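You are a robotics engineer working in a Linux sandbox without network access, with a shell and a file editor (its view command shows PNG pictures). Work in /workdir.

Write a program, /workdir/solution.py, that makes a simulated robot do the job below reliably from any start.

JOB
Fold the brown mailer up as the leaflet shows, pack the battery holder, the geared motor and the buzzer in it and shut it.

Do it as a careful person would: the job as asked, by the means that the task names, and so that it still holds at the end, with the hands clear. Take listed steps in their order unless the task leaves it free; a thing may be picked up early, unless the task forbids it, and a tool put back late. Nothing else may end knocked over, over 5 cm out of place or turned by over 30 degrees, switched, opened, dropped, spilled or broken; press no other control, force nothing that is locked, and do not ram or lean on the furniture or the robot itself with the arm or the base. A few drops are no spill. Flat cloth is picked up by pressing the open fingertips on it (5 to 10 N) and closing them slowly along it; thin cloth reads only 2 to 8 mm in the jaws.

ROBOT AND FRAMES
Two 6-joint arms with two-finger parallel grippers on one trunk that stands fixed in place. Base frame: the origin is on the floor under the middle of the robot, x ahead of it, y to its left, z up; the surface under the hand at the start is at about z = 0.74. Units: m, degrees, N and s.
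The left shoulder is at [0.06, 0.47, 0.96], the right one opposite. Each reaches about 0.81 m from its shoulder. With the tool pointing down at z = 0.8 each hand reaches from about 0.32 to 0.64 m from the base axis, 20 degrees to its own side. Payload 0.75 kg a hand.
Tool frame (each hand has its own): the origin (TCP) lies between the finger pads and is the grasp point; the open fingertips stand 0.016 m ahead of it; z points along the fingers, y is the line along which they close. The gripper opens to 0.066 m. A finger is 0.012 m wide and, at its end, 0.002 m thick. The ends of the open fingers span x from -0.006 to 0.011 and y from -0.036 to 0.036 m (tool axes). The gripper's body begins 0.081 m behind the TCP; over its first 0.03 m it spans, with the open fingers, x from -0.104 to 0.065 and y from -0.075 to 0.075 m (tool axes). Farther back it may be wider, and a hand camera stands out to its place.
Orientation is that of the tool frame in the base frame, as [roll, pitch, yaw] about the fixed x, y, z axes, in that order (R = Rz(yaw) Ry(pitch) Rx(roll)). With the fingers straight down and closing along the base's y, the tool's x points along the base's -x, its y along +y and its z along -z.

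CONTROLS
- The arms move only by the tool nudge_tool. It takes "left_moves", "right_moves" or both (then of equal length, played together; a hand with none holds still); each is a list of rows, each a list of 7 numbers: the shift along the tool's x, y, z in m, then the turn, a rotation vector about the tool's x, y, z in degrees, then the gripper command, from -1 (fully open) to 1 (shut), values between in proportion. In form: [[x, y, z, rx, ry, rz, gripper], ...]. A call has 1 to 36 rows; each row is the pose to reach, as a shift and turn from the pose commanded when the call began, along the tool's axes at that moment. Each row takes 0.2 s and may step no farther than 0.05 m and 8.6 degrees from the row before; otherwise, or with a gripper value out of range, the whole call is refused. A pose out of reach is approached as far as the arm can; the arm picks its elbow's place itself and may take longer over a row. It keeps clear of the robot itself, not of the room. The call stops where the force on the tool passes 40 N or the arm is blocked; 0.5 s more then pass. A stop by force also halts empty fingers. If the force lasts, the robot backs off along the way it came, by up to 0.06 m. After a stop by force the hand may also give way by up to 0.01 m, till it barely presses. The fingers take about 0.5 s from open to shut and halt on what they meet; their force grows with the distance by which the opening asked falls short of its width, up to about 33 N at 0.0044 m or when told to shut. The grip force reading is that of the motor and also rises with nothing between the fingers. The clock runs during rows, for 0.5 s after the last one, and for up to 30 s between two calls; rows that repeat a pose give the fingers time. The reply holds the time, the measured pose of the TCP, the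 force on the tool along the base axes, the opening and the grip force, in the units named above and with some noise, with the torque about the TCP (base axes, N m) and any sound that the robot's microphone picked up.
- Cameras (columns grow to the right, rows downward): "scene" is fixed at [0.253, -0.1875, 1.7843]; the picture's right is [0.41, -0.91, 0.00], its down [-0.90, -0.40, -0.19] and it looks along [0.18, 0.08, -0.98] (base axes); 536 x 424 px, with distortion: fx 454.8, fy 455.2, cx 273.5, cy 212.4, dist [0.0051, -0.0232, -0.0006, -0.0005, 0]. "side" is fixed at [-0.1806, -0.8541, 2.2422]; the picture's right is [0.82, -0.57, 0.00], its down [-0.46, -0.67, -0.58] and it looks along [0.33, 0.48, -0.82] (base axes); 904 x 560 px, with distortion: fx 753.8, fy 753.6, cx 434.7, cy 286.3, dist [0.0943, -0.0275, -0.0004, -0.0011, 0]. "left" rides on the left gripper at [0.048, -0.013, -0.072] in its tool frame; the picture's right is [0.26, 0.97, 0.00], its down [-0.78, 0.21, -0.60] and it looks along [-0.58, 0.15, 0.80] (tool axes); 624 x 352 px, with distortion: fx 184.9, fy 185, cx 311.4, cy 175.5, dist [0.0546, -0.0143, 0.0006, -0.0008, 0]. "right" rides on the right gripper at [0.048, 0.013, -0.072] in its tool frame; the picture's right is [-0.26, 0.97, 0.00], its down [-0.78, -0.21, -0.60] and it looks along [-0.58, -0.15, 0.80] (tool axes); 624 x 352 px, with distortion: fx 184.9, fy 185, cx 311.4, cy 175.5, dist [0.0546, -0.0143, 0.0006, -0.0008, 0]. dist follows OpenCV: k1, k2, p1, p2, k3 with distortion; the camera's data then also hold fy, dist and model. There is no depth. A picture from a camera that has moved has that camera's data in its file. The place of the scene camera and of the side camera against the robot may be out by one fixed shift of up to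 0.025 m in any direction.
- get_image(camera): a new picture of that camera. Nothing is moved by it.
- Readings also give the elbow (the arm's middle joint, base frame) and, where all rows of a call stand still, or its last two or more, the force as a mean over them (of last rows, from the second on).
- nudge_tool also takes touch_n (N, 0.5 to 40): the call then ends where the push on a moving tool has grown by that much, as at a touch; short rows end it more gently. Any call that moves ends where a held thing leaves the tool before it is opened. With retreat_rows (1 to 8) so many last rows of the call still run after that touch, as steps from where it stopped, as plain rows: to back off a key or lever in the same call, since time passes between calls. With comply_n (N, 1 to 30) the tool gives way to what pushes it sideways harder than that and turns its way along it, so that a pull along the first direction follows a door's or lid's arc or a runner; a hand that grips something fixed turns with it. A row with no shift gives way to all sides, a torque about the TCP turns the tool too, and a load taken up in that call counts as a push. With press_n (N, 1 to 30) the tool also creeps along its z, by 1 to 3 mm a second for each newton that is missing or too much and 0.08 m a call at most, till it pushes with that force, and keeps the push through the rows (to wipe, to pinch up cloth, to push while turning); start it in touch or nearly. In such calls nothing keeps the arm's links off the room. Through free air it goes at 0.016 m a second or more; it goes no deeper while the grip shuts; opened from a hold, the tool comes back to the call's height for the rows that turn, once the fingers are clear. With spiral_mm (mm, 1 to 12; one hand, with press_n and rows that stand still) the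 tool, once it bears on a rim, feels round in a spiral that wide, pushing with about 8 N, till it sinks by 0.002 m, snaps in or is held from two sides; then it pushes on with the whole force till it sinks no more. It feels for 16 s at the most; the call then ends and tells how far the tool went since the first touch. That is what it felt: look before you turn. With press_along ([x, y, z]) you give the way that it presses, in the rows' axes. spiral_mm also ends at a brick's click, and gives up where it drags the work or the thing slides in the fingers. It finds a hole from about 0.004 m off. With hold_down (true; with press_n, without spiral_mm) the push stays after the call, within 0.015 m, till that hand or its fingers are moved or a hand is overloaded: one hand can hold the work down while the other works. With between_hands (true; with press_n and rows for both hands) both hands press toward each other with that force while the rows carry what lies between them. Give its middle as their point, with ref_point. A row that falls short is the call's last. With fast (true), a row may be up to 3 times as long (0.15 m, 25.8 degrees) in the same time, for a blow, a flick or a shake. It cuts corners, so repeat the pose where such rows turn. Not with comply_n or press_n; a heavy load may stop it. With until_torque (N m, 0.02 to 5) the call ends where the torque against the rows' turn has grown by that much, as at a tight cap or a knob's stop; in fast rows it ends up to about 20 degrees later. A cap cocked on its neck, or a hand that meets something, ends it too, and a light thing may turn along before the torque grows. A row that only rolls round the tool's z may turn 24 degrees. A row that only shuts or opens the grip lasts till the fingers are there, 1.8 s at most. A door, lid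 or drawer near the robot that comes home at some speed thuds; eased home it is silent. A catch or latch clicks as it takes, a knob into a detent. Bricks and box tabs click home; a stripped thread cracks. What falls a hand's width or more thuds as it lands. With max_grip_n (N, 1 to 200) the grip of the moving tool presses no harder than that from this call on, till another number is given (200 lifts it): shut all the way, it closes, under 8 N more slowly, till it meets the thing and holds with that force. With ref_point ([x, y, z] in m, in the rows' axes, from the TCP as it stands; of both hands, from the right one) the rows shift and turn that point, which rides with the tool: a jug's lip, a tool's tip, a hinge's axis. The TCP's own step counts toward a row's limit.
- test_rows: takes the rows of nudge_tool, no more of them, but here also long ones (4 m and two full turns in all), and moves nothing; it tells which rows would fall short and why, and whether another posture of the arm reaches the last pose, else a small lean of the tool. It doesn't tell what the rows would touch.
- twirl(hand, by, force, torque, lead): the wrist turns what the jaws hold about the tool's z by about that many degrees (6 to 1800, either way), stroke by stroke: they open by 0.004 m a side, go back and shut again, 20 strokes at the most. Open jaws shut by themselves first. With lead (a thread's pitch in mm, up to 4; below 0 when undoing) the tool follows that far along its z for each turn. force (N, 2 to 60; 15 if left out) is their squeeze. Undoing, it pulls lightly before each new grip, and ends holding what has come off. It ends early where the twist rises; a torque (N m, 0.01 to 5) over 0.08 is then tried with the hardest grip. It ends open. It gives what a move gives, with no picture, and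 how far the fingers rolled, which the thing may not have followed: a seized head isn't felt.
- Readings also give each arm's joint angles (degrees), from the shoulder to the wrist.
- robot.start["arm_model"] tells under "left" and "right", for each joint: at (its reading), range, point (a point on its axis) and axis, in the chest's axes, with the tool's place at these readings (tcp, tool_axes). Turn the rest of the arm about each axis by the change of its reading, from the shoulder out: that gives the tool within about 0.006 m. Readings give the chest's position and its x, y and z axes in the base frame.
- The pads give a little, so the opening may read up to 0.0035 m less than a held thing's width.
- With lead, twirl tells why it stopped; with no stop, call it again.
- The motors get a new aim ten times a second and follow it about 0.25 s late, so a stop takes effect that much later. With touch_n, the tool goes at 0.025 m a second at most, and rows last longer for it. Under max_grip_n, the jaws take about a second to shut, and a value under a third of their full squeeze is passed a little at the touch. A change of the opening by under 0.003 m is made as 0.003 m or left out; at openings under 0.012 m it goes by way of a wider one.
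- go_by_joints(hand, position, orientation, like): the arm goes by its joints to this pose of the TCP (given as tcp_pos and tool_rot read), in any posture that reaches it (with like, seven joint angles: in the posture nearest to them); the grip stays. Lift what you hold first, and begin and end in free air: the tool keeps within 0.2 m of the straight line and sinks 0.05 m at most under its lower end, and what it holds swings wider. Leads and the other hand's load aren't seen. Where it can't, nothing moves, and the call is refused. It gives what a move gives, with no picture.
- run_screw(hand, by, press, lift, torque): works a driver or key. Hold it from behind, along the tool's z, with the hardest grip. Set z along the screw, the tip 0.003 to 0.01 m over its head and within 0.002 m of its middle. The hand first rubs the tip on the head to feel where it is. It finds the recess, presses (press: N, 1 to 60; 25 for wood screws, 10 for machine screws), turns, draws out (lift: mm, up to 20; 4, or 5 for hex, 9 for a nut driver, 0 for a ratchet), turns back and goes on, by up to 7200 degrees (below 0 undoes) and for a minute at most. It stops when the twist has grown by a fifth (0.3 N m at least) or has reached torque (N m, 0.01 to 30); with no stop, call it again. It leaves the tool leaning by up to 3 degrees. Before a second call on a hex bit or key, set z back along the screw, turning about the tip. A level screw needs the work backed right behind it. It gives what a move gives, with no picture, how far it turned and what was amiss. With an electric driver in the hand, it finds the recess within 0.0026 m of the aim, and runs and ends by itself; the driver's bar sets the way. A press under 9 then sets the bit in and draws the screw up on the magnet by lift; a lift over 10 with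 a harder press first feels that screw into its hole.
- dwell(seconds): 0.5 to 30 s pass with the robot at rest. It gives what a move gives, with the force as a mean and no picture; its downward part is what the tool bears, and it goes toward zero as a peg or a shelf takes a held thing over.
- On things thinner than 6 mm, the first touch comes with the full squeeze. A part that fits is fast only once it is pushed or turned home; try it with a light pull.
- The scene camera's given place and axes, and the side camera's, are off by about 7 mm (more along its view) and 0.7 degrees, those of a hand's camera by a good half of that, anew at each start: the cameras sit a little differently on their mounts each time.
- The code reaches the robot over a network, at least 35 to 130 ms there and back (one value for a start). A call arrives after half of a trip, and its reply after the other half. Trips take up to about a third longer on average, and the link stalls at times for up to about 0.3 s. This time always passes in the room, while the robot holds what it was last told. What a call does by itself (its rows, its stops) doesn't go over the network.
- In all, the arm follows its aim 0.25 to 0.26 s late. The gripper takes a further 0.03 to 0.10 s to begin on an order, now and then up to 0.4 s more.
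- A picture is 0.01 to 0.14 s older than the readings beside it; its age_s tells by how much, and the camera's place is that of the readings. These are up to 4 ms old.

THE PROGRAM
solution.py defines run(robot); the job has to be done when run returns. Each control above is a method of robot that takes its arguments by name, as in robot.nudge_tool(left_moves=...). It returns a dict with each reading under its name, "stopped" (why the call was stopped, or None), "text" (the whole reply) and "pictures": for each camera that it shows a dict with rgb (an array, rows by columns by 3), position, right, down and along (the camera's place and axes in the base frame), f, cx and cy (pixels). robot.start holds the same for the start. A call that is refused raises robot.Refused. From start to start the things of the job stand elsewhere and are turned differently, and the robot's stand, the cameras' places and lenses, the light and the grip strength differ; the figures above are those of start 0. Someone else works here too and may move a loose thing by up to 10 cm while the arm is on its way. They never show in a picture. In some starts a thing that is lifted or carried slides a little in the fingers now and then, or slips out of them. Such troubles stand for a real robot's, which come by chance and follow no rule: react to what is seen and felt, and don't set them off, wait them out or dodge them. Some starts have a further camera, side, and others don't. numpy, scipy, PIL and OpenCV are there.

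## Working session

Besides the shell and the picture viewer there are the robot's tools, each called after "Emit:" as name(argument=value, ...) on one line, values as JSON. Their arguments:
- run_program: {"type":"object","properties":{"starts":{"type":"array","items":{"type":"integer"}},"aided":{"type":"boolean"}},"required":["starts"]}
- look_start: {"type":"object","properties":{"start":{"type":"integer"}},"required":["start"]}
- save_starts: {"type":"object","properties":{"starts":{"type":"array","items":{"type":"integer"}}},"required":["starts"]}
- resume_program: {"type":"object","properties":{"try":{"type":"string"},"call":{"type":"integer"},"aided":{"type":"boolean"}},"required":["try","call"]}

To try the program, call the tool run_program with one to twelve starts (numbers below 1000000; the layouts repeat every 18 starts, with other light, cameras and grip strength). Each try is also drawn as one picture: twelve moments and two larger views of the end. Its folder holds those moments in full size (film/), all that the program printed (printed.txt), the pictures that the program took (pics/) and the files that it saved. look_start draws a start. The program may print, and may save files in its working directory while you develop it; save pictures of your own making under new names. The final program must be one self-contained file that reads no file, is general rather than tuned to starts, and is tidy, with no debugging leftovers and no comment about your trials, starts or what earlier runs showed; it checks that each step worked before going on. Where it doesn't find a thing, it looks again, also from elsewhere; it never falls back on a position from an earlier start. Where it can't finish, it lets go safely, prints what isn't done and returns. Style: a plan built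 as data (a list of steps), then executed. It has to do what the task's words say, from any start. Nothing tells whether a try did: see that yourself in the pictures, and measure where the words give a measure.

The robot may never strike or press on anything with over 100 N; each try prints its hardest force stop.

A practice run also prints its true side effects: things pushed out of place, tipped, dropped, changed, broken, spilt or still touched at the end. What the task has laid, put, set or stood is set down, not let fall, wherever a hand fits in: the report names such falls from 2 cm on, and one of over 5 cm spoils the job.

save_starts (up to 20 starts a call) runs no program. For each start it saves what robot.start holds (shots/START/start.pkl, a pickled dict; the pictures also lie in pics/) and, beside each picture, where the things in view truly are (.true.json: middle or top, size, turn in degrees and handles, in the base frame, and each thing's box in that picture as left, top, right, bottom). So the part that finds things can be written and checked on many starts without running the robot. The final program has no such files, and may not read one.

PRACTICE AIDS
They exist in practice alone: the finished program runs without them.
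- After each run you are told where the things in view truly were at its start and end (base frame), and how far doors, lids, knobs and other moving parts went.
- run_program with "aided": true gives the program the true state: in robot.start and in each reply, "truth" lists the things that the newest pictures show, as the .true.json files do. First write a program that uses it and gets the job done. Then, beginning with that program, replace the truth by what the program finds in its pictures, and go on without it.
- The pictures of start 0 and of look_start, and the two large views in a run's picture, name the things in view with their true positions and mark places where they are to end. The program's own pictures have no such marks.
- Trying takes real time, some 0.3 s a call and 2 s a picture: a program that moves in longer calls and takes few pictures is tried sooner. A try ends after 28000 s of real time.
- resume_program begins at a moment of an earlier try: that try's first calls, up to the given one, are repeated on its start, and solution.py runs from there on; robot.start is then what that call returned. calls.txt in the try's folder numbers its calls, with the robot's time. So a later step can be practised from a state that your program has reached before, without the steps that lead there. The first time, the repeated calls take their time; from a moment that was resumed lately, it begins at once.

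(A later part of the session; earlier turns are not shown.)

Emit:
run_program(starts=[100,101,102,103,104,105,106,107,108,109,110,111])

```text
start 100: the program ran to its end; ended at 1194 s after 470 calls; force stops 0; side effects: none; picture: runs/069_start100/film.png
truly, at the start (base frame, m): brown mailer middle [0.271, -0.103, 0.741], turned -106.0 degrees; battery holder middle [0.497, 0.196, 0.749], turned 117.0 degrees; brown mailer inside top [0.275, -0.104, 0.743], turned -106.0 degrees; geared motor middle [0.366, -0.358, 0.749], turned 90.0 degrees; buzzer middle [0.39, -0.477, 0.748], turned -109.0 degrees; brown mailer right back ear middle [0.325, -0.245, 0.741], turned to 0.0 degrees (shut 90.0, open 0.0); brown mailer right lid wing middle [0.417, -0.263, 0.741], turned to 0.0 degrees (shut 90.0, open 0.0); brown mailer right inner wall middle [0.213, -0.301, 0.741], turned to 0.0 degrees (shut 90.0, open 0.0); brown mailer right wall top middle [0.224, -0.266, 0.741], turned to 0.0 degrees (shut 90.0, open 0.0); brown mailer right outer wall middle [0.234, -0.23, 0.741], turned to -0.0 degrees (shut 90.0, open 0.0); brown mailer left outer wall middle [0.308, 0.024, 0.741], turned to -0.0 degrees (shut 90.0, open 0.0); brown mailer left wall top middle [0.319, 0.06, 0.741], turned to 0.0 degrees (shut 90.0, open 0.0); brown mailer left front ear middle [0.217, 0.039, 0.741], turned to -0.0 degrees (shut 90.0, open 0.0); brown mailer left inner wall middle [0.329, 0.095, 0.741], turned to 0.0 degrees (shut 90.0, open 0.0); brown mailer left back ear middle [0.393, -0.012, 0.741], turned to 0.0 degrees (shut 90.0, open 0.0); brown mailer front wall middle [0.182, -0.077, 0.741], turned to 0.0 degrees (shut 90.0, open 0.0)
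truly, at the end (base frame, m): brown mailer middle [0.367, -0.003, 0.741], turned -91.0 degrees; battery holder middle [0.364, 0.042, 0.752], turned -1.0 degrees; brown mailer inside top [0.371, -0.003, 0.743], turned -91.0 degrees; geared motor middle [0.356, -0.049, 0.752], turned 180.0 degrees; buzzer middle [0.365, -0.009, 0.751], turned 1.0 degrees
truly, parts that move: brown mailer right back ear turns from 90 (shut) to 0 (open) degrees: 0 at the start, -10.4 to 150.9 on the way, 89.5 at the end; brown mailer right lid wing turns from 90 (shut) to 0 (open) degrees: 0 at the start, 0 to 151.9 on the way, 90.8 at the end; brown mailer right inner wall turns from 90 (shut) to 0 (open) degrees: 0 at the start, 0 to 110.5 on the way, 98.2 at the end; brown mailer right wall top turns from 90 (shut) to 0 (open) degrees: 0 at the start, 0 to 87.6 on the way, 81.2 at the end; brown mailer right outer wall turns from 90 (shut) to 0 (open) degrees: -0 at the start, -0 to 90.5 on the way, 89.7 at the end; brown mailer left outer wall turns from 90 (shut) to 0 (open) degrees: -0 at the start, -0.1 to 90.4 on the way, 89.6 at the end; brown mailer left wall top turns from 90 (shut) to 0 (open) degrees: 0 at the start, 0 to 99 on the way, 86.3 at the end; brown mailer left front ear turns from 90 (shut) to 0 (open) degrees: -0 at the start, -25.8 to 161.8 on the way, 89.5 at the end
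The mailer is packed and shut.

start 101: the program ran to its end; ended at 1127 s after 448 calls; force stops 0; side effects: none; picture: runs/069_start101/film.png
truly, at the start (base frame, m): brown mailer middle [0.316, -0.016, 0.741], turned -108.0 degrees; battery holder middle [0.274, 0.261, 0.749], turned -117.0 degrees; brown mailer inside top [0.319, -0.017, 0.743], turned -108.0 degrees; geared motor middle [0.4, -0.482, 0.749], turned 80.0 degrees; buzzer middle [0.298, -0.392, 0.748], turned 138.0 degrees; brown mailer front wall middle [0.228, 0.013, 0.741], turned to 0.0 degrees (shut 90.0, open 0.0); brown mailer left front ear middle [0.267, 0.128, 0.741], turned to -0.0 degrees (shut 90.0, open 0.0); brown mailer left outer wall middle [0.357, 0.11, 0.741], turned to -0.0 degrees (shut 90.0, open 0.0); brown mailer left wall top middle [0.369, 0.145, 0.741], turned to 0.0 degrees (shut 90.0, open 0.0); brown mailer right lid wing middle [0.455, -0.181, 0.741], turned to 0.0 degrees (shut 90.0, open 0.0); brown mailer back wall middle [0.404, -0.045, 0.741], turned to -0.0 degrees (shut 90.0, open 0.0); brown mailer left back ear middle [0.441, 0.07, 0.741], turned to 0.0 degrees (shut 90.0, open 0.0); brown mailer right front ear middle [0.19, -0.102, 0.741], turned to -0.0 degrees (shut 90.0, open 0.0); brown mailer left inner wall middle [0.381, 0.18, 0.741], turned to 0.0 degrees (shut 90.0, open 0.0); brown mailer right outer wall middle [0.274, -0.142, 0.741], turned to -0.0 degrees (shut 90.0, open 0.0); brown mailer right back ear middle [0.364, -0.16, 0.741], turned to 0.0 degrees (shut 90.0, open 0.0)
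truly, at the end (base frame, m): brown mailer middle [0.361, -0.002, 0.741], turned -91.0 degrees; battery holder middle [0.362, 0.045, 0.752], turned 179.0 degrees; brown mailer inside top [0.365, -0.002, 0.743], turned -91.0 degrees; geared motor middle [0.351, -0.048, 0.752], turned 179.0 degrees; buzzer middle [0.353, -0.006, 0.751], turned 178.0 degrees
truly, parts that move: brown mailer front wall turns from 90 (shut) to 0 (open) degrees: 0 at the start, 0 to 145.2 on the way, 89.2 at the end; brown mailer left front ear turns from 90 (shut) to 0 (open) degrees: -0 at the start, -24.4 to 155.3 on the way, 89.5 at the end; brown mailer left outer wall turns from 90 (shut) to 0 (open) degrees: -0 at the start, -0.1 to 90.4 on the way, 89.6 at the end; brown mailer left wall top turns from 90 (shut) to 0 (open) degrees: 0 at the start, 0 to 99.2 on the way, 84.5 at the end; brown mailer right lid wing turns from 90 (shut) to 0 (open) degrees: 0 at the start, 0 to 152.7 on the way, 91.3 at the end; brown mailer back wall turns from 90 (shut) to 0 (open) degrees: -0 at the start, -0.1 to 101.1 on the way, 91.1 at the end; brown mailer left back ear turns from 90 (shut) to 0 (open) degrees: 0 at the start, -10.1 to 152.2 on the way, 89.5 at the end; brown mailer right front ear turns from 90 (shut) to 0 (open) degrees: -0 at the start, -24.4 to 159.3 on the way, 89.5 at the end
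The mailer is packed and shut.

start 102: the program ran to its end; ended at 1282 s after 509 calls; force stops 0; side effects: none; picture: runs/069_start102/film.png
truly, at the start (base frame, m): brown mailer middle [0.302, 0.067, 0.741], turned -85.0 degrees; battery holder middle [0.301, 0.384, 0.749], turned 57.0 degrees; brown mailer inside top [0.306, 0.067, 0.743], turned -85.0 degrees; geared motor middle [0.465, -0.289, 0.749], turned 116.0 degrees; buzzer middle [0.392, -0.22, 0.748], turned 49.0 degrees; brown mailer right inner wall middle [0.319, -0.139, 0.741], turned to 0.0 degrees (shut 90.0, open 0.0); brown mailer right wall top middle [0.316, -0.102, 0.741], turned to 0.0 degrees (shut 90.0, open 0.0); brown mailer left back ear middle [0.383, 0.195, 0.741], turned to 0.0 degrees (shut 90.0, open 0.0); brown mailer right back ear middle [0.403, -0.046, 0.741], turned to 0.0 degrees (shut 90.0, open 0.0); brown mailer right outer wall middle [0.313, -0.065, 0.741], turned to -0.0 degrees (shut 90.0, open 0.0); brown mailer left outer wall middle [0.29, 0.199, 0.741], turned to -0.0 degrees (shut 90.0, open 0.0); brown mailer left lid wing middle [0.476, 0.194, 0.741], turned to 0.0 degrees (shut 90.0, open 0.0); brown mailer left wall top middle [0.287, 0.236, 0.741], turned to 0.0 degrees (shut 90.0, open 0.0); brown mailer back wall middle [0.394, 0.075, 0.741], turned to -0.0 degrees (shut 90.0, open 0.0); brown mailer right lid wing middle [0.495, -0.03, 0.741], turned to 0.0 degrees (shut 90.0, open 0.0); brown mailer left inner wall middle [0.284, 0.273, 0.741], turned to 0.0 degrees (shut 90.0, open 0.0)
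truly, at the end (base frame, m): brown mailer middle [0.371, 0.001, 0.741], turned -90.0 degrees; battery holder middle [0.37, 0.046, 0.752], turned 0.0 degrees; brown mailer inside top [0.375, 0.001, 0.743], turned -90.0 degrees; geared motor middle [0.363, -0.049, 0.752], turned 180.0 degrees; buzzer middle [0.369, -0.007, 0.751], turned -179.0 degrees
truly, parts that move: brown mailer right inner wall turns from 90 (shut) to 0 (open) degrees: 0 at the start, 0 to 111.5 on the way, 98.5 at the end; brown mailer right wall top turns from 90 (shut) to 0 (open) degrees: 0 at the start, 0 to 84.7 on the way, 80.8 at the end; brown mailer left back ear turns from 90 (shut) to 0 (open) degrees: 0 at the start, -10.4 to 149.7 on the way, 89.5 at the end; brown mailer right back ear turns from 90 (shut) to 0 (open) degrees: 0 at the start, -10.4 to 162.8 on the way, 89.5 at the end; brown mailer right outer wall turns from 90 (shut) to 0 (open) degrees: -0 at the start, -0.2 to 90.5 on the way, 89.7 at the end; brown mailer left outer wall turns from 90 (shut) to 0 (open) degrees: -0 at the start, -2.2 to 90.4 on the way, 89.6 at the end; brown mailer left lid wing turns from 90 (shut) to 0 (open) degrees: 0 at the start, 0 to 154.5 on the way, 92.5 at the end; brown mailer left wall top turns from 90 (shut) to 0 (open) degrees: 0 at the start, 0 to 98.1 on the way, 92.4 at the end
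pack the geared motor: the geared motor lies awkwardly
The mailer is packed and shut.

start 103: the program ran to its end; ended at 1117 s after 434 calls; force stops 0; side effects: none; picture: runs/069_start103/film.png
truly, at the start (base frame, m): brown mailer middle [0.346, -0.171, 0.741], turned -101.0 degrees; battery holder middle [0.509, 0.198, 0.749], turned 169.0 degrees; brown mailer inside top [0.35, -0.172, 0.743], turned -101.0 degrees; geared motor middle [0.469, -0.433, 0.749], turned 79.0 degrees; buzzer middle [0.387, -0.52, 0.748], turned 97.0 degrees; brown mailer left front ear middle [0.28, -0.034, 0.741], turned to -0.0 degrees (shut 90.0, open 0.0); brown mailer left outer wall middle [0.372, -0.041, 0.741], turned to -0.0 degrees (shut 90.0, open 0.0); brown mailer left wall top middle [0.38, -0.004, 0.741], turned to 0.0 degrees (shut 90.0, open 0.0); brown mailer right inner wall middle [0.306, -0.374, 0.741], turned to 0.0 degrees (shut 90.0, open 0.0); brown mailer right wall top middle [0.313, -0.337, 0.741], turned to 0.0 degrees (shut 90.0, open 0.0); brown mailer front wall middle [0.255, -0.153, 0.741], turned to 0.0 degrees (shut 90.0, open 0.0); brown mailer left inner wall middle [0.387, 0.032, 0.741], turned to 0.0 degrees (shut 90.0, open 0.0); brown mailer right outer wall middle [0.32, -0.301, 0.741], turned to -0.0 degrees (shut 90.0, open 0.0); brown mailer right back ear middle [0.412, -0.308, 0.741], turned to 0.0 degrees (shut 90.0, open 0.0); brown mailer left back ear middle [0.46, -0.07, 0.741], turned to 0.0 degrees (shut 90.0, open 0.0); brown mailer right front ear middle [0.233, -0.272, 0.741], turned to -0.0 degrees (shut 90.0, open 0.0)
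truly, at the end (base frame, m): brown mailer middle [0.376, 0.001, 0.741], turned -91.0 degrees; battery holder middle [0.373, 0.046, 0.752], turned 0.0 degrees; brown mailer inside top [0.38, 0.001, 0.743], turned -91.0 degrees; geared motor middle [0.369, -0.049, 0.752], turned 179.0 degrees; buzzer middle [0.373, -0.009, 0.751], turned -174.0 degrees
truly, parts that move: brown mailer left front ear turns from 90 (shut) to 0 (open) degrees: -0 at the start, -27.4 to 162 on the way, 89.5 at the end; brown mailer left outer wall turns from 90 (shut) to 0 (open) degrees: -0 at the start, -0 to 90.4 on the way, 89.6 at the end; brown mailer left wall top turns from 90 (shut) to 0 (open) degrees: 0 at the start, 0 to 99.1 on the way, 91.4 at the end; brown mailer right inner wall turns from 90 (shut) to 0 (open) degrees: 0 at the start, 0 to 111.2 on the way, 97.8 at the end; brown mailer right wall top turns from 90 (shut) to 0 (open) degrees: 0 at the start, 0 to 87.6 on the way, 81.6 at the end; brown mailer front wall turns from 90 (shut) to 0 (open) degrees: 0 at the start, 0 to 146.3 on the way, 89.3 at the end; brown mailer left inner wall turns from 90 (shut) to 0 (open) degrees: 0 at the start, 0 to 106 on the way, 88 at the end; brown mailer right outer wall turns from 90 (shut) to 0 (open) degrees: -0 at the start, -0.2 to 90.4 on the way, 89.7 at the end
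The mailer is packed and shut.

start 104: the program ran to its end; ended at 1150 s after 451 calls; force stops 0; side effects: none; picture: runs/069_start104/film.png
truly, at the start (base frame, m): brown mailer middle [0.309, -0.025, 0.741], turned -104.0 degrees; battery holder middle [0.396, 0.338, 0.749], turned 33.0 degrees; brown mailer inside top [0.313, -0.026, 0.743], turned -104.0 degrees; geared motor middle [0.352, -0.459, 0.749], turned 122.0 degrees; buzzer middle [0.489, -0.262, 0.748], turned 80.0 degrees; brown mailer left outer wall middle [0.341, 0.104, 0.741], turned to -0.0 degrees (shut 90.0, open 0.0); brown mailer left wall top middle [0.35, 0.14, 0.741], turned to 0.0 degrees (shut 90.0, open 0.0); brown mailer left back ear middle [0.428, 0.071, 0.741], turned to 0.0 degrees (shut 90.0, open 0.0); brown mailer left front ear middle [0.25, 0.115, 0.741], turned to -0.0 degrees (shut 90.0, open 0.0); brown mailer left inner wall middle [0.359, 0.176, 0.741], turned to 0.0 degrees (shut 90.0, open 0.0); brown mailer back wall middle [0.399, -0.047, 0.741], turned to -0.0 degrees (shut 90.0, open 0.0); brown mailer front wall middle [0.219, -0.002, 0.741], turned to 0.0 degrees (shut 90.0, open 0.0); brown mailer right back ear middle [0.368, -0.165, 0.741], turned to 0.0 degrees (shut 90.0, open 0.0); brown mailer right wall top middle [0.268, -0.189, 0.741], turned to 0.0 degrees (shut 90.0, open 0.0); brown mailer right inner wall middle [0.259, -0.225, 0.741], turned to 0.0 degrees (shut 90.0, open 0.0); brown mailer left lid wing middle [0.516, 0.039, 0.741], turned to 0.0 degrees (shut 90.0, open 0.0)
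truly, at the end (base frame, m): brown mailer middle [0.371, -0.005, 0.741], turned -91.0 degrees; battery holder middle [0.373, 0.041, 0.752], turned -1.0 degrees; brown mailer inside top [0.375, -0.005, 0.743], turned -91.0 degrees; geared motor middle [0.361, -0.053, 0.752], turned 180.0 degrees; buzzer middle [0.365, -0.013, 0.751], turned -173.0 degrees
truly, parts that move: brown mailer left outer wall turns from 90 (shut) to 0 (open) degrees: -0 at the start, -0 to 90.4 on the way, 89.6 at the end; brown mailer left wall top turns from 90 (shut) to 0 (open) degrees: 0 at the start, 0 to 98.1 on the way, 89.1 at the end; brown mailer left back ear turns from 90 (shut) to 0 (open) degrees: 0 at the start, -9.5 to 152.6 on the way, 89.5 at the end; brown mailer left front ear turns from 90 (shut) to 0 (open) degrees: -0 at the start, -25.5 to 162.3 on the way, 89.5 at the end; brown mailer left inner wall turns from 90 (shut) to 0 (open) degrees: 0 at the start, 0 to 106.4 on the way, 90.3 at the end; brown mailer back wall turns from 90 (shut) to 0 (open) degrees: -0 at the start, -0 to 101 on the way, 91.1 at the end; brown mailer front wall turns from 90 (shut) to 0 (open) degrees: 0 at the start, 0 to 145.6 on the way, 89.2 at the end; brown mailer right back ear turns from 90 (shut) to 0 (open) degrees: 0 at the start, -9.5 to 150.7 on the way, 89.5 at the end
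The mailer is packed and shut.

start 105: the program ran to its end; ended at 251 s after 141 calls; force stops 0; side effects: none; picture: runs/069_start105/film.png
truly, at the start (base frame, m): brown mailer middle [0.344, 0.047, 0.741], turned -45.0 degrees; battery holder middle [0.252, 0.407, 0.749], turned -169.0 degrees; brown mailer inside top [0.347, 0.05, 0.743], turned -45.0 degrees; geared motor middle [0.602, -0.047, 0.749], turned -83.0 degrees; buzzer middle [0.614, -0.195, 0.748], turned -165.0 degrees; brown mailer right front ear middle [0.366, -0.104, 0.741], turned to -0.0 degrees (shut 90.0, open 0.0); brown mailer front wall middle [0.279, -0.019, 0.741], turned to 0.0 degrees (shut 90.0, open 0.0); brown mailer right outer wall middle [0.438, -0.046, 0.741], turned to -0.0 degrees (shut 90.0, open 0.0); brown mailer right wall top middle [0.465, -0.072, 0.741], turned to 0.0 degrees (shut 90.0, open 0.0); brown mailer left back ear middle [0.322, 0.197, 0.741], turned to 0.0 degrees (shut 90.0, open 0.0); brown mailer left lid wing middle [0.393, 0.257, 0.741], turned to 0.0 degrees (shut 90.0, open 0.0); brown mailer right inner wall middle [0.491, -0.098, 0.741], turned to 0.0 degrees (shut 90.0, open 0.0); brown mailer back wall middle [0.409, 0.113, 0.741], turned to -0.0 degrees (shut 90.0, open 0.0); brown mailer lid middle [0.473, 0.178, 0.741], turned to -0.0 degrees (shut 90.0, open 0.0); brown mailer left outer wall middle [0.249, 0.14, 0.741], turned to -0.0 degrees (shut 90.0, open 0.0); brown mailer left wall top middle [0.223, 0.166, 0.741], turned to 0.0 degrees (shut 90.0, open 0.0)
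truly, at the end (base frame, m): brown mailer middle [0.344, 0.047, 0.741], turned -45.0 degrees; battery holder middle [0.252, 0.407, 0.749], turned -169.0 degrees; brown mailer inside top [0.347, 0.05, 0.743], turned -45.0 degrees; geared motor middle [0.61, -0.131, 0.749], turned -83.0 degrees; buzzer middle [0.614, -0.195, 0.748], turned -165.0 degrees
truly, parts that move: brown mailer right front ear turns from 90 (shut) to 0 (open) degrees: -0 at the start, -0 to -0 on the way, -0 at the end; brown mailer front wall turns from 90 (shut) to 0 (open) degrees: 0 at the start, 0 to 0 on the way, 0 at the end; brown mailer right outer wall turns from 90 (shut) to 0 (open) degrees: -0 at the start, -0 to -0 on the way, -0 at the end; brown mailer right wall top turns from 90 (shut) to 0 (open) degrees: 0 at the start, 0 to 0 on the way, 0 at the end; brown mailer left back ear turns from 90 (shut) to 0 (open) degrees: 0 at the start, 0 to 0 on the way, 0 at the end; brown mailer left lid wing turns from 90 (shut) to 0 (open) degrees: 0 at the start, 0 to 0 on the way, 0 at the end; brown mailer right inner wall turns from 90 (shut) to 0 (open) degrees: 0 at the start, 0 to 0 on the way, 0 at the end; brown mailer back wall turns from 90 (shut) to 0 (open) degrees: -0 at the start, -0 to -0 on the way, -0 at the end
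make room for folding: the geared motor is no longer where it was
make room for folding: there is no room beside the mailer
make room for folding: there is no room beside the mailer
make room for folding: there is no room beside the mailer
make room for folding: there is no room beside the mailer
make room for folding: there is no room beside the mailer
Not done: make room for folding; turn the blank sideways; pry the tuck up; raise the back wall; fold the front wall up; turn the box back; fold the back wall up; fold the right ears in; fold the left ears in; fold the right side and lock it; fold the left side and lock it; pack the battery holder; pack the geared motor; pack the buzzer; fold the right wing; fold the left wing; fold the tuck; shut the lid

start 106: the program ran to its end; ended at 1125 s after 444 calls; force stops 0; side effects: none; picture: runs/069_start106/film.png
truly, at the start (base frame, m): brown mailer middle [0.32, -0.094, 0.741], turned -108.0 degrees; battery holder middle [0.427, 0.283, 0.749], turned -163.0 degrees; brown mailer inside top [0.323, -0.096, 0.743], turned -108.0 degrees; geared motor middle [0.38, -0.404, 0.749], turned -116.0 degrees; buzzer middle [0.417, -0.324, 0.748], turned 146.0 degrees; brown mailer right back ear middle [0.368, -0.238, 0.741], turned to 0.0 degrees (shut 90.0, open 0.0); brown mailer right inner wall middle [0.254, -0.29, 0.741], turned to 0.0 degrees (shut 90.0, open 0.0); brown mailer right wall top middle [0.266, -0.256, 0.741], turned to 0.0 degrees (shut 90.0, open 0.0); brown mailer right lid wing middle [0.459, -0.259, 0.741], turned to 0.0 degrees (shut 90.0, open 0.0); brown mailer right outer wall middle [0.278, -0.22, 0.741], turned to -0.0 degrees (shut 90.0, open 0.0); brown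 mailer left front ear middle [0.271, 0.05, 0.741], turned to -0.0 degrees (shut 90.0, open 0.0); brown mailer left outer wall middle [0.361, 0.031, 0.741], turned to -0.0 degrees (shut 90.0, open 0.0); brown mailer left wall top middle [0.373, 0.067, 0.741], turned to 0.0 degrees (shut 90.0, open 0.0); brown mailer front wall middle [0.232, -0.065, 0.741], turned to 0.0 degrees (shut 90.0, open 0.0); brown mailer left inner wall middle [0.385, 0.102, 0.741], turned to 0.0 degrees (shut 90.0, open 0.0); brown mailer right front ear middle [0.194, -0.181, 0.741], turned to -0.0 degrees (shut 90.0, open 0.0)
truly, at the end (base frame, m): brown mailer middle [0.369, -0.002, 0.741], turned -91.0 degrees; battery holder middle [0.365, 0.043, 0.752], turned 178.0 degrees; brown mailer inside top [0.373, -0.003, 0.743], turned -91.0 degrees; geared motor middle [0.37, -0.05, 0.752], turned 2.0 degrees; buzzer middle [0.361, -0.01, 0.751], turned -175.0 degrees
truly, parts that move: brown mailer right back ear turns from 90 (shut) to 0 (open) degrees: 0 at the start, -9.8 to 150.1 on the way, 89.5 at the end; brown mailer right inner wall turns from 90 (shut) to 0 (open) degrees: 0 at the start, 0 to 112.3 on the way, 91.4 at the end; brown mailer right wall top turns from 90 (shut) to 0 (open) degrees: 0 at the start, 0 to 88.1 on the way, 88 at the end; brown mailer right lid wing turns from 90 (shut) to 0 (open) degrees: 0 at the start, 0 to 150.4 on the way, 89.7 at the end; brown mailer right outer wall turns from 90 (shut) to 0 (open) degrees: -0 at the start, -0.1 to 90.5 on the way, 89.6 at the end; brown mailer left front ear turns from 90 (shut) to 0 (open) degrees: -0 at the start, -27.6 to 161 on the way, 89.5 at the end; brown mailer left outer wall turns from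 90 (shut) to 0 (open) degrees: -0 at the start, -0 to 90.4 on the way, 89.6 at the end; brown mailer left wall top turns from 90 (shut) to 0 (open) degrees: 0 at the start, 0 to 98.2 on the way, 89.7 at the end
The mailer is packed and shut.

start 107: the program ran to its end; ended at 1372 s after 511 calls; force stops 1, the hardest at 41 N; side effects: none; picture: runs/069_start107/film.png
truly, at the start (base frame, m): brown mailer middle [0.341, -0.014, 0.741], turned -65.0 degrees; battery holder middle [0.377, 0.341, 0.749], turned -18.0 degrees; brown mailer inside top [0.344, -0.013, 0.743], turned -65.0 degrees; geared motor middle [0.48, -0.381, 0.749], turned 14.0 degrees; buzzer middle [0.583, -0.15, 0.748], turned -78.0 degrees; brown mailer left outer wall middle [0.285, 0.106, 0.741], turned to -0.0 degrees (shut 90.0, open 0.0); brown mailer left back ear middle [0.373, 0.134, 0.741], turned to 0.0 degrees (shut 90.0, open 0.0); brown mailer left wall top middle [0.27, 0.14, 0.741], turned to 0.0 degrees (shut 90.0, open 0.0); brown mailer back wall middle [0.425, 0.025, 0.741], turned to -0.0 degrees (shut 90.0, open 0.0); brown mailer left inner wall middle [0.254, 0.174, 0.741], turned to 0.0 degrees (shut 90.0, open 0.0); brown mailer left front ear middle [0.207, 0.058, 0.741], turned to -0.0 degrees (shut 90.0, open 0.0); brown mailer left lid wing middle [0.462, 0.165, 0.741], turned to 0.0 degrees (shut 90.0, open 0.0); brown mailer front wall middle [0.256, -0.053, 0.741], turned to 0.0 degrees (shut 90.0, open 0.0); brown mailer lid middle [0.508, 0.063, 0.741], turned to -0.0 degrees (shut 90.0, open 0.0); brown mailer right inner wall middle [0.427, -0.202, 0.741], turned to 0.0 degrees (shut 90.0, open 0.0); brown mailer right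 wall top middle [0.411, -0.169, 0.741], turned to 0.0 degrees (shut 90.0, open 0.0)
truly, at the end (base frame, m): brown mailer middle [0.371, 0.001, 0.741], turned -91.0 degrees; battery holder middle [0.377, 0.341, 0.749], turned -18.0 degrees; brown mailer inside top [0.375, 0.001, 0.743], turned -91.0 degrees; geared motor middle [0.48, -0.381, 0.749], turned 14.0 degrees; buzzer middle [0.576, -0.421, 0.748], turned -83.0 degrees
truly, parts that move: brown mailer left outer wall turns from 90 (shut) to 0 (open) degrees: -0 at the start, -0.1 to 1 on the way, 0.3 at the end; brown mailer left back ear turns from 90 (shut) to 0 (open) degrees: 0 at the start, -9.6 to 152.3 on the way, 90.9 at the end; brown mailer left wall top turns from 90 (shut) to 0 (open) degrees: 0 at the start, 0 to 0.6 on the way, 0.5 at the end; brown mailer back wall turns from 90 (shut) to 0 (open) degrees: -0 at the start, -0 to 101.2 on the way, 77.6 at the end; brown mailer left inner wall turns from 90 (shut) to 0 (open) degrees: 0 at the start, 0 to 0 on the way, -0 at the end; brown mailer left front ear turns from 90 (shut) to 0 (open) degrees: -0 at the start, -25.8 to 162.7 on the way, 97.5 at the end; brown mailer left lid wing turns from 90 (shut) to 0 (open) degrees: 0 at the start, 0 to 0.1 on the way, 0.1 at the end; brown mailer front wall turns from 90 (shut) to 0 (open) degrees: 0 at the start, 0 to 145.7 on the way, 87.6 at the end
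fold the right side and lock it: the tabs did not click home
fold the right side and lock it: stopped in row 13 (right hand): the force on the tool passed its limit at 41 N (the readings are from after the stop); the commanded pose is now the measured one
fold the right side and lock it: the tabs did not click home
fold the right side and lock it: the tabs did not click home
fold the right side and lock it: the tabs did not click home
fold the right side and lock it: the tabs did not click home
Not done: fold the right side and lock it; fold the left side and lock it; pack the battery holder; pack the geared motor; pack the buzzer; fold the right wing; fold the left wing; fold the tuck; shut the lid

start 108: the program ran to its end; ended at 1309 s after 484 calls; force stops 0; side effects: none; picture: runs/069_start108/film.png
truly, at the start (base frame, m): brown mailer middle [0.363, -0.165, 0.741], turned -105.0 degrees; battery holder middle [0.364, 0.275, 0.749], turned 40.0 degrees; brown mailer inside top [0.367, -0.166, 0.743], turned -105.0 degrees; geared motor middle [0.429, -0.391, 0.749], turned -167.0 degrees; buzzer middle [0.492, -0.462, 0.748], turned -21.0 degrees; brown mailer right back ear middle [0.421, -0.305, 0.741], turned to 0.0 degrees (shut 90.0, open 0.0); brown mailer right lid wing middle [0.513, -0.32, 0.741], turned to 0.0 degrees (shut 90.0, open 0.0); brown mailer right inner wall middle [0.311, -0.365, 0.741], turned to 0.0 degrees (shut 90.0, open 0.0); brown mailer right wall top middle [0.32, -0.329, 0.741], turned to 0.0 degrees (shut 90.0, open 0.0); brown mailer right outer wall middle [0.329, -0.293, 0.741], turned to -0.0 degrees (shut 90.0, open 0.0); brown mailer left front ear middle [0.305, -0.024, 0.741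], turned to -0.0 degrees (shut 90.0, open 0.0); brown mailer back wall middle [0.453, -0.188, 0.741], turned to -0.0 degrees (shut 90.0, open 0.0); brown mailer lid middle [0.541, -0.211, 0.741], turned to -0.0 degrees (shut 90.0, open 0.0); brown mailer right front ear middle [0.244, -0.259, 0.741], turned to -0.0 degrees (shut 90.0, open 0.0); brown mailer left outer wall middle [0.396, -0.036, 0.741], turned to -0.0 degrees (shut 90.0, open 0.0); brown mailer left wall top middle [0.406, 0.0, 0.741], turned to 0.0 degrees (shut 90.0, open 0.0)
truly, at the end (base frame, m): brown mailer middle [0.359, -0.003, 0.741], turned -91.0 degrees; battery holder middle [0.357, 0.043, 0.752], turned -1.0 degrees; brown mailer inside top [0.363, -0.003, 0.743], turned -91.0 degrees; geared motor middle [0.355, -0.045, 0.752], turned -1.0 degrees; buzzer middle [0.35, -0.004, 0.751], turned 8.0 degrees
truly, parts that move: brown mailer right back ear turns from 90 (shut) to 0 (open) degrees: 0 at the start, -10 to 150.6 on the way, 89.5 at the end; brown mailer right lid wing turns from 90 (shut) to 0 (open) degrees: 0 at the start, 0 to 155.5 on the way, 93 at the end; brown mailer right inner wall turns from 90 (shut) to 0 (open) degrees: 0 at the start, 0 to 117 on the way, 99.1 at the end; brown mailer right wall top turns from 90 (shut) to 0 (open) degrees: 0 at the start, 0 to 81.9 on the way, 80.2 at the end; brown mailer right outer wall turns from 90 (shut) to 0 (open) degrees: -0 at the start, -0 to 90.5 on the way, 89.7 at the end; brown mailer left front ear turns from 90 (shut) to 0 (open) degrees: -0 at the start, -29.9 to 161.1 on the way, 89.5 at the end; brown mailer back wall turns from 90 (shut) to 0 (open) degrees: -0 at the start, -0 to 100.2 on the way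, 91.1 at the end; brown mailer lid turns from 90 (shut) to 0 (open) degrees: -0 at the start, -4.8 to 91.2 on the way, 91.2 at the end
fold the right side and lock it: the tabs did not click home
The mailer is packed and shut.

start 109: the program ran to its end; ended at 1176 s after 465 calls; force stops 0; side effects: none; picture: runs/069_start109/film.png
truly, at the start (base frame, m): brown mailer middle [0.433, -0.152, 0.741], turned -132.0 degrees; battery holder middle [0.513, 0.189, 0.749], turned 51.0 degrees; brown mailer inside top [0.436, -0.154, 0.743], turned -132.0 degrees; geared motor middle [0.265, -0.38, 0.749], turned -34.0 degrees; buzzer middle [0.427, -0.444, 0.748], turned 134.0 degrees; brown mailer front wall middle [0.364, -0.09, 0.741], turned to 0.0 degrees (shut 90.0, open 0.0); brown mailer left front ear middle [0.446, 0.0, 0.741], turned to -0.0 degrees (shut 90.0, open 0.0); brown mailer right front ear middle [0.284, -0.181, 0.741], turned to -0.0 degrees (shut 90.0, open 0.0); brown mailer right inner wall middle [0.296, -0.306, 0.741], turned to 0.0 degrees (shut 90.0, open 0.0); brown mailer right wall top middle [0.32, -0.278, 0.741], turned to 0.0 degrees (shut 90.0, open 0.0); brown mailer right back ear middle [0.421, -0.303, 0.741], turned to 0.0 degrees (shut 90.0, open 0.0); brown mailer right lid wing middle [0.496, -0.359, 0.741], turned to 0.0 degrees (shut 90.0, open 0.0); brown mailer right outer wall middle [0.345, -0.25, 0.741], turned to -0.0 degrees (shut 90.0, open 0.0); brown mailer left outer wall middle [0.522, -0.053, 0.741], turned to -0.0 degrees (shut 90.0, open 0.0); brown mailer left wall top middle [0.547, -0.025, 0.741], turned to 0.0 degrees (shut 90.0, open 0.0); brown mailer left inner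 wall middle [0.571, 0.002, 0.741], turned to 0.0 degrees (shut 90.0, open 0.0)
truly, at the end (base frame, m): brown mailer middle [0.367, -0.005, 0.741], turned -91.0 degrees; battery holder middle [0.369, 0.045, 0.752], turned -1.0 degrees; brown mailer inside top [0.371, -0.005, 0.743], turned -91.0 degrees; geared motor middle [0.359, -0.045, 0.752], turned -1.0 degrees; buzzer middle [0.353, -0.001, 0.751], turned 179.0 degrees
truly, parts that move: brown mailer front wall turns from 90 (shut) to 0 (open) degrees: 0 at the start, 0 to 143.9 on the way, 89.2 at the end; brown mailer left front ear turns from 90 (shut) to 0 (open) degrees: -0 at the start, -21 to 163.4 on the way, 89.5 at the end; brown mailer right front ear turns from 90 (shut) to 0 (open) degrees: -0 at the start, -21 to 162.8 on the way, 89.5 at the end; brown mailer right inner wall turns from 90 (shut) to 0 (open) degrees: 0 at the start, 0 to 111.2 on the way, 97.6 at the end; brown mailer right wall top turns from 90 (shut) to 0 (open) degrees: 0 at the start, 0 to 85.5 on the way, 81.8 at the end; brown mailer right back ear turns from 90 (shut) to 0 (open) degrees: 0 at the start, -10.2 to 147.4 on the way, 89.5 at the end; brown mailer right lid wing turns from 90 (shut) to 0 (open) degrees: 0 at the start, 0 to 154 on the way, 92.1 at the end; brown mailer right outer wall turns from 90 (shut) to 0 (open) degrees: -0 at the start, -0.5 to 90.5 on the way, 89.6 at the end
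The mailer is packed and shut.

start 110: the program ran to its end; ended at 1126 s after 447 calls; force stops 0; side effects: none; picture: runs/069_start110/film.png
truly, at the start (base frame, m): brown mailer middle [0.313, -0.122, 0.741], turned -86.0 degrees; battery holder middle [0.471, 0.183, 0.749], turned 49.0 degrees; brown mailer inside top [0.317, -0.122, 0.743], turned -86.0 degrees; geared motor middle [0.493, -0.514, 0.749], turned -24.0 degrees; buzzer middle [0.276, -0.432, 0.748], turned -98.0 degrees; brown mailer left outer wall middle [0.304, 0.01, 0.741], turned to -0.0 degrees (shut 90.0, open 0.0); brown mailer left wall top middle [0.301, 0.047, 0.741], turned to 0.0 degrees (shut 90.0, open 0.0); brown mailer left front ear middle [0.213, -0.008, 0.741], turned to -0.0 degrees (shut 90.0, open 0.0); brown mailer left inner wall middle [0.299, 0.084, 0.741], turned to 0.0 degrees (shut 90.0, open 0.0); brown mailer left back ear middle [0.396, 0.005, 0.741], turned to 0.0 degrees (shut 90.0, open 0.0); brown mailer front wall middle [0.221, -0.129, 0.741], turned to 0.0 degrees (shut 90.0, open 0.0); brown mailer back wall middle [0.406, -0.116, 0.741], turned to -0.0 degrees (shut 90.0, open 0.0); brown mailer left lid wing middle [0.49, 0.003, 0.741], turned to 0.0 degrees (shut 90.0, open 0.0); brown mailer lid middle [0.497, -0.109, 0.741], turned to -0.0 degrees (shut 90.0, open 0.0); brown mailer right front ear middle [0.23, -0.25, 0.741], turned to -0.0 degrees (shut 90.0, open 0.0); brown mailer right outer wall middle [0.323, -0.254, 0.741], turned to -0.0 degrees (shut 90.0, open 0.0)
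truly, at the end (base frame, m): brown mailer middle [0.371, -0.004, 0.741], turned -91.0 degrees; battery holder middle [0.366, 0.041, 0.752], turned 0.0 degrees; brown mailer inside top [0.375, -0.005, 0.743], turned -91.0 degrees; geared motor middle [0.363, -0.051, 0.752], turned 180.0 degrees; buzzer middle [0.367, -0.011, 0.751], turned 6.0 degrees
truly, parts that move: brown mailer left outer wall turns from 90 (shut) to 0 (open) degrees: -0 at the start, -0.1 to 90.4 on the way, 89.6 at the end; brown mailer left wall top turns from 90 (shut) to 0 (open) degrees: 0 at the start, 0 to 99 on the way, 88.4 at the end; brown mailer left front ear turns from 90 (shut) to 0 (open) degrees: -0 at the start, -24.6 to 161.1 on the way, 89.5 at the end; brown mailer left inner wall turns from 90 (shut) to 0 (open) degrees: 0 at the start, 0 to 106.7 on the way, 91 at the end; brown mailer left back ear turns from 90 (shut) to 0 (open) degrees: 0 at the start, -9.1 to 151.9 on the way, 89.5 at the end; brown mailer front wall turns from 90 (shut) to 0 (open) degrees: 0 at the start, 0 to 145.3 on the way, 89.2 at the end; brown mailer back wall turns from 90 (shut) to 0 (open) degrees: -0 at the start, -0 to 100.8 on the way, 91.1 at the end; brown mailer left lid wing turns from 90 (shut) to 0 (open) degrees: 0 at the start, 0 to 151.9 on the way, 90.9 at the end
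The mailer is packed and shut.

start 111: the program ran to its end; ended at 1106 s after 436 calls; force stops 0; side effects: none; picture: runs/069_start111/film.png
truly, at the start (base frame, m): brown mailer middle [0.284, 0.008, 0.741], turned -112.0 degrees; battery holder middle [0.346, 0.39, 0.749], turned 79.0 degrees; brown mailer inside top [0.288, 0.006, 0.743], turned -112.0 degrees; geared motor middle [0.382, -0.286, 0.749], turned 140.0 degrees; buzzer middle [0.38, -0.401, 0.748], turned 24.0 degrees; brown mailer left outer wall middle [0.333, 0.131, 0.741], turned to -0.0 degrees (shut 90.0, open 0.0); brown mailer left wall top middle [0.347, 0.166, 0.741], turned to 0.0 degrees (shut 90.0, open 0.0); brown mailer left inner wall middle [0.36, 0.2, 0.741], turned to 0.0 degrees (shut 90.0, open 0.0); brown mailer left back ear middle [0.414, 0.087, 0.741], turned to 0.0 degrees (shut 90.0, open 0.0); brown mailer left front ear middle [0.244, 0.154, 0.741], turned to -0.0 degrees (shut 90.0, open 0.0); brown mailer right back ear middle [0.325, -0.139, 0.741], turned to 0.0 degrees (shut 90.0, open 0.0); brown mailer right outer wall middle [0.236, -0.116, 0.741], turned to -0.0 degrees (shut 90.0, open 0.0); brown mailer right lid wing middle [0.415, -0.165, 0.741], turned to 0.0 degrees (shut 90.0, open 0.0); brown mailer right wall top middle [0.222, -0.15, 0.741], turned to 0.0 degrees (shut 90.0, open 0.0); brown mailer right inner wall middle [0.208, -0.185, 0.741], turned to 0.0 degrees (shut 90.0, open 0.0); brown mailer back wall middle [0.371, -0.027, 0.741], turned to -0.0 degrees (shut 90.0, open 0.0)
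truly, at the end (base frame, m): brown mailer middle [0.373, -0.004, 0.741], turned -90.0 degrees; brown mailer inside top [0.377, -0.004, 0.743], turned -90.0 degrees; geared motor middle [0.364, -0.053, 0.752], turned 179.0 degrees; buzzer middle [0.37, -0.011, 0.751], turned 179.0 degrees
truly, parts that move: brown mailer left outer wall turns from 90 (shut) to 0 (open) degrees: -0 at the start, -0 to 90.4 on the way, 89.6 at the end; brown mailer left wall top turns from 90 (shut) to 0 (open) degrees: 0 at the start, 0 to 98.6 on the way, 90.2 at the end; brown mailer left inner wall turns from 90 (shut) to 0 (open) degrees: 0 at the start, 0 to 107.6 on the way, 89.2 at the end; brown mailer left back ear turns from 90 (shut) to 0 (open) degrees: 0 at the start, -11 to 151.5 on the way, 89.5 at the end; brown mailer left front ear turns from 90 (shut) to 0 (open) degrees: -0 at the start, -23.5 to 157.4 on the way, 89.5 at the end; brown mailer right back ear turns from 90 (shut) to 0 (open) degrees: 0 at the start, -11 to 151.1 on the way, 89.5 at the end; brown mailer right outer wall turns from 90 (shut) to 0 (open) degrees: -0 at the start, -0 to 90.5 on the way, 89.6 at the end; brown mailer right lid wing turns from 90 (shut) to 0 (open) degrees: 0 at the start, 0 to 151 on the way, 90.1 at the end
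The mailer is packed and shut.
```

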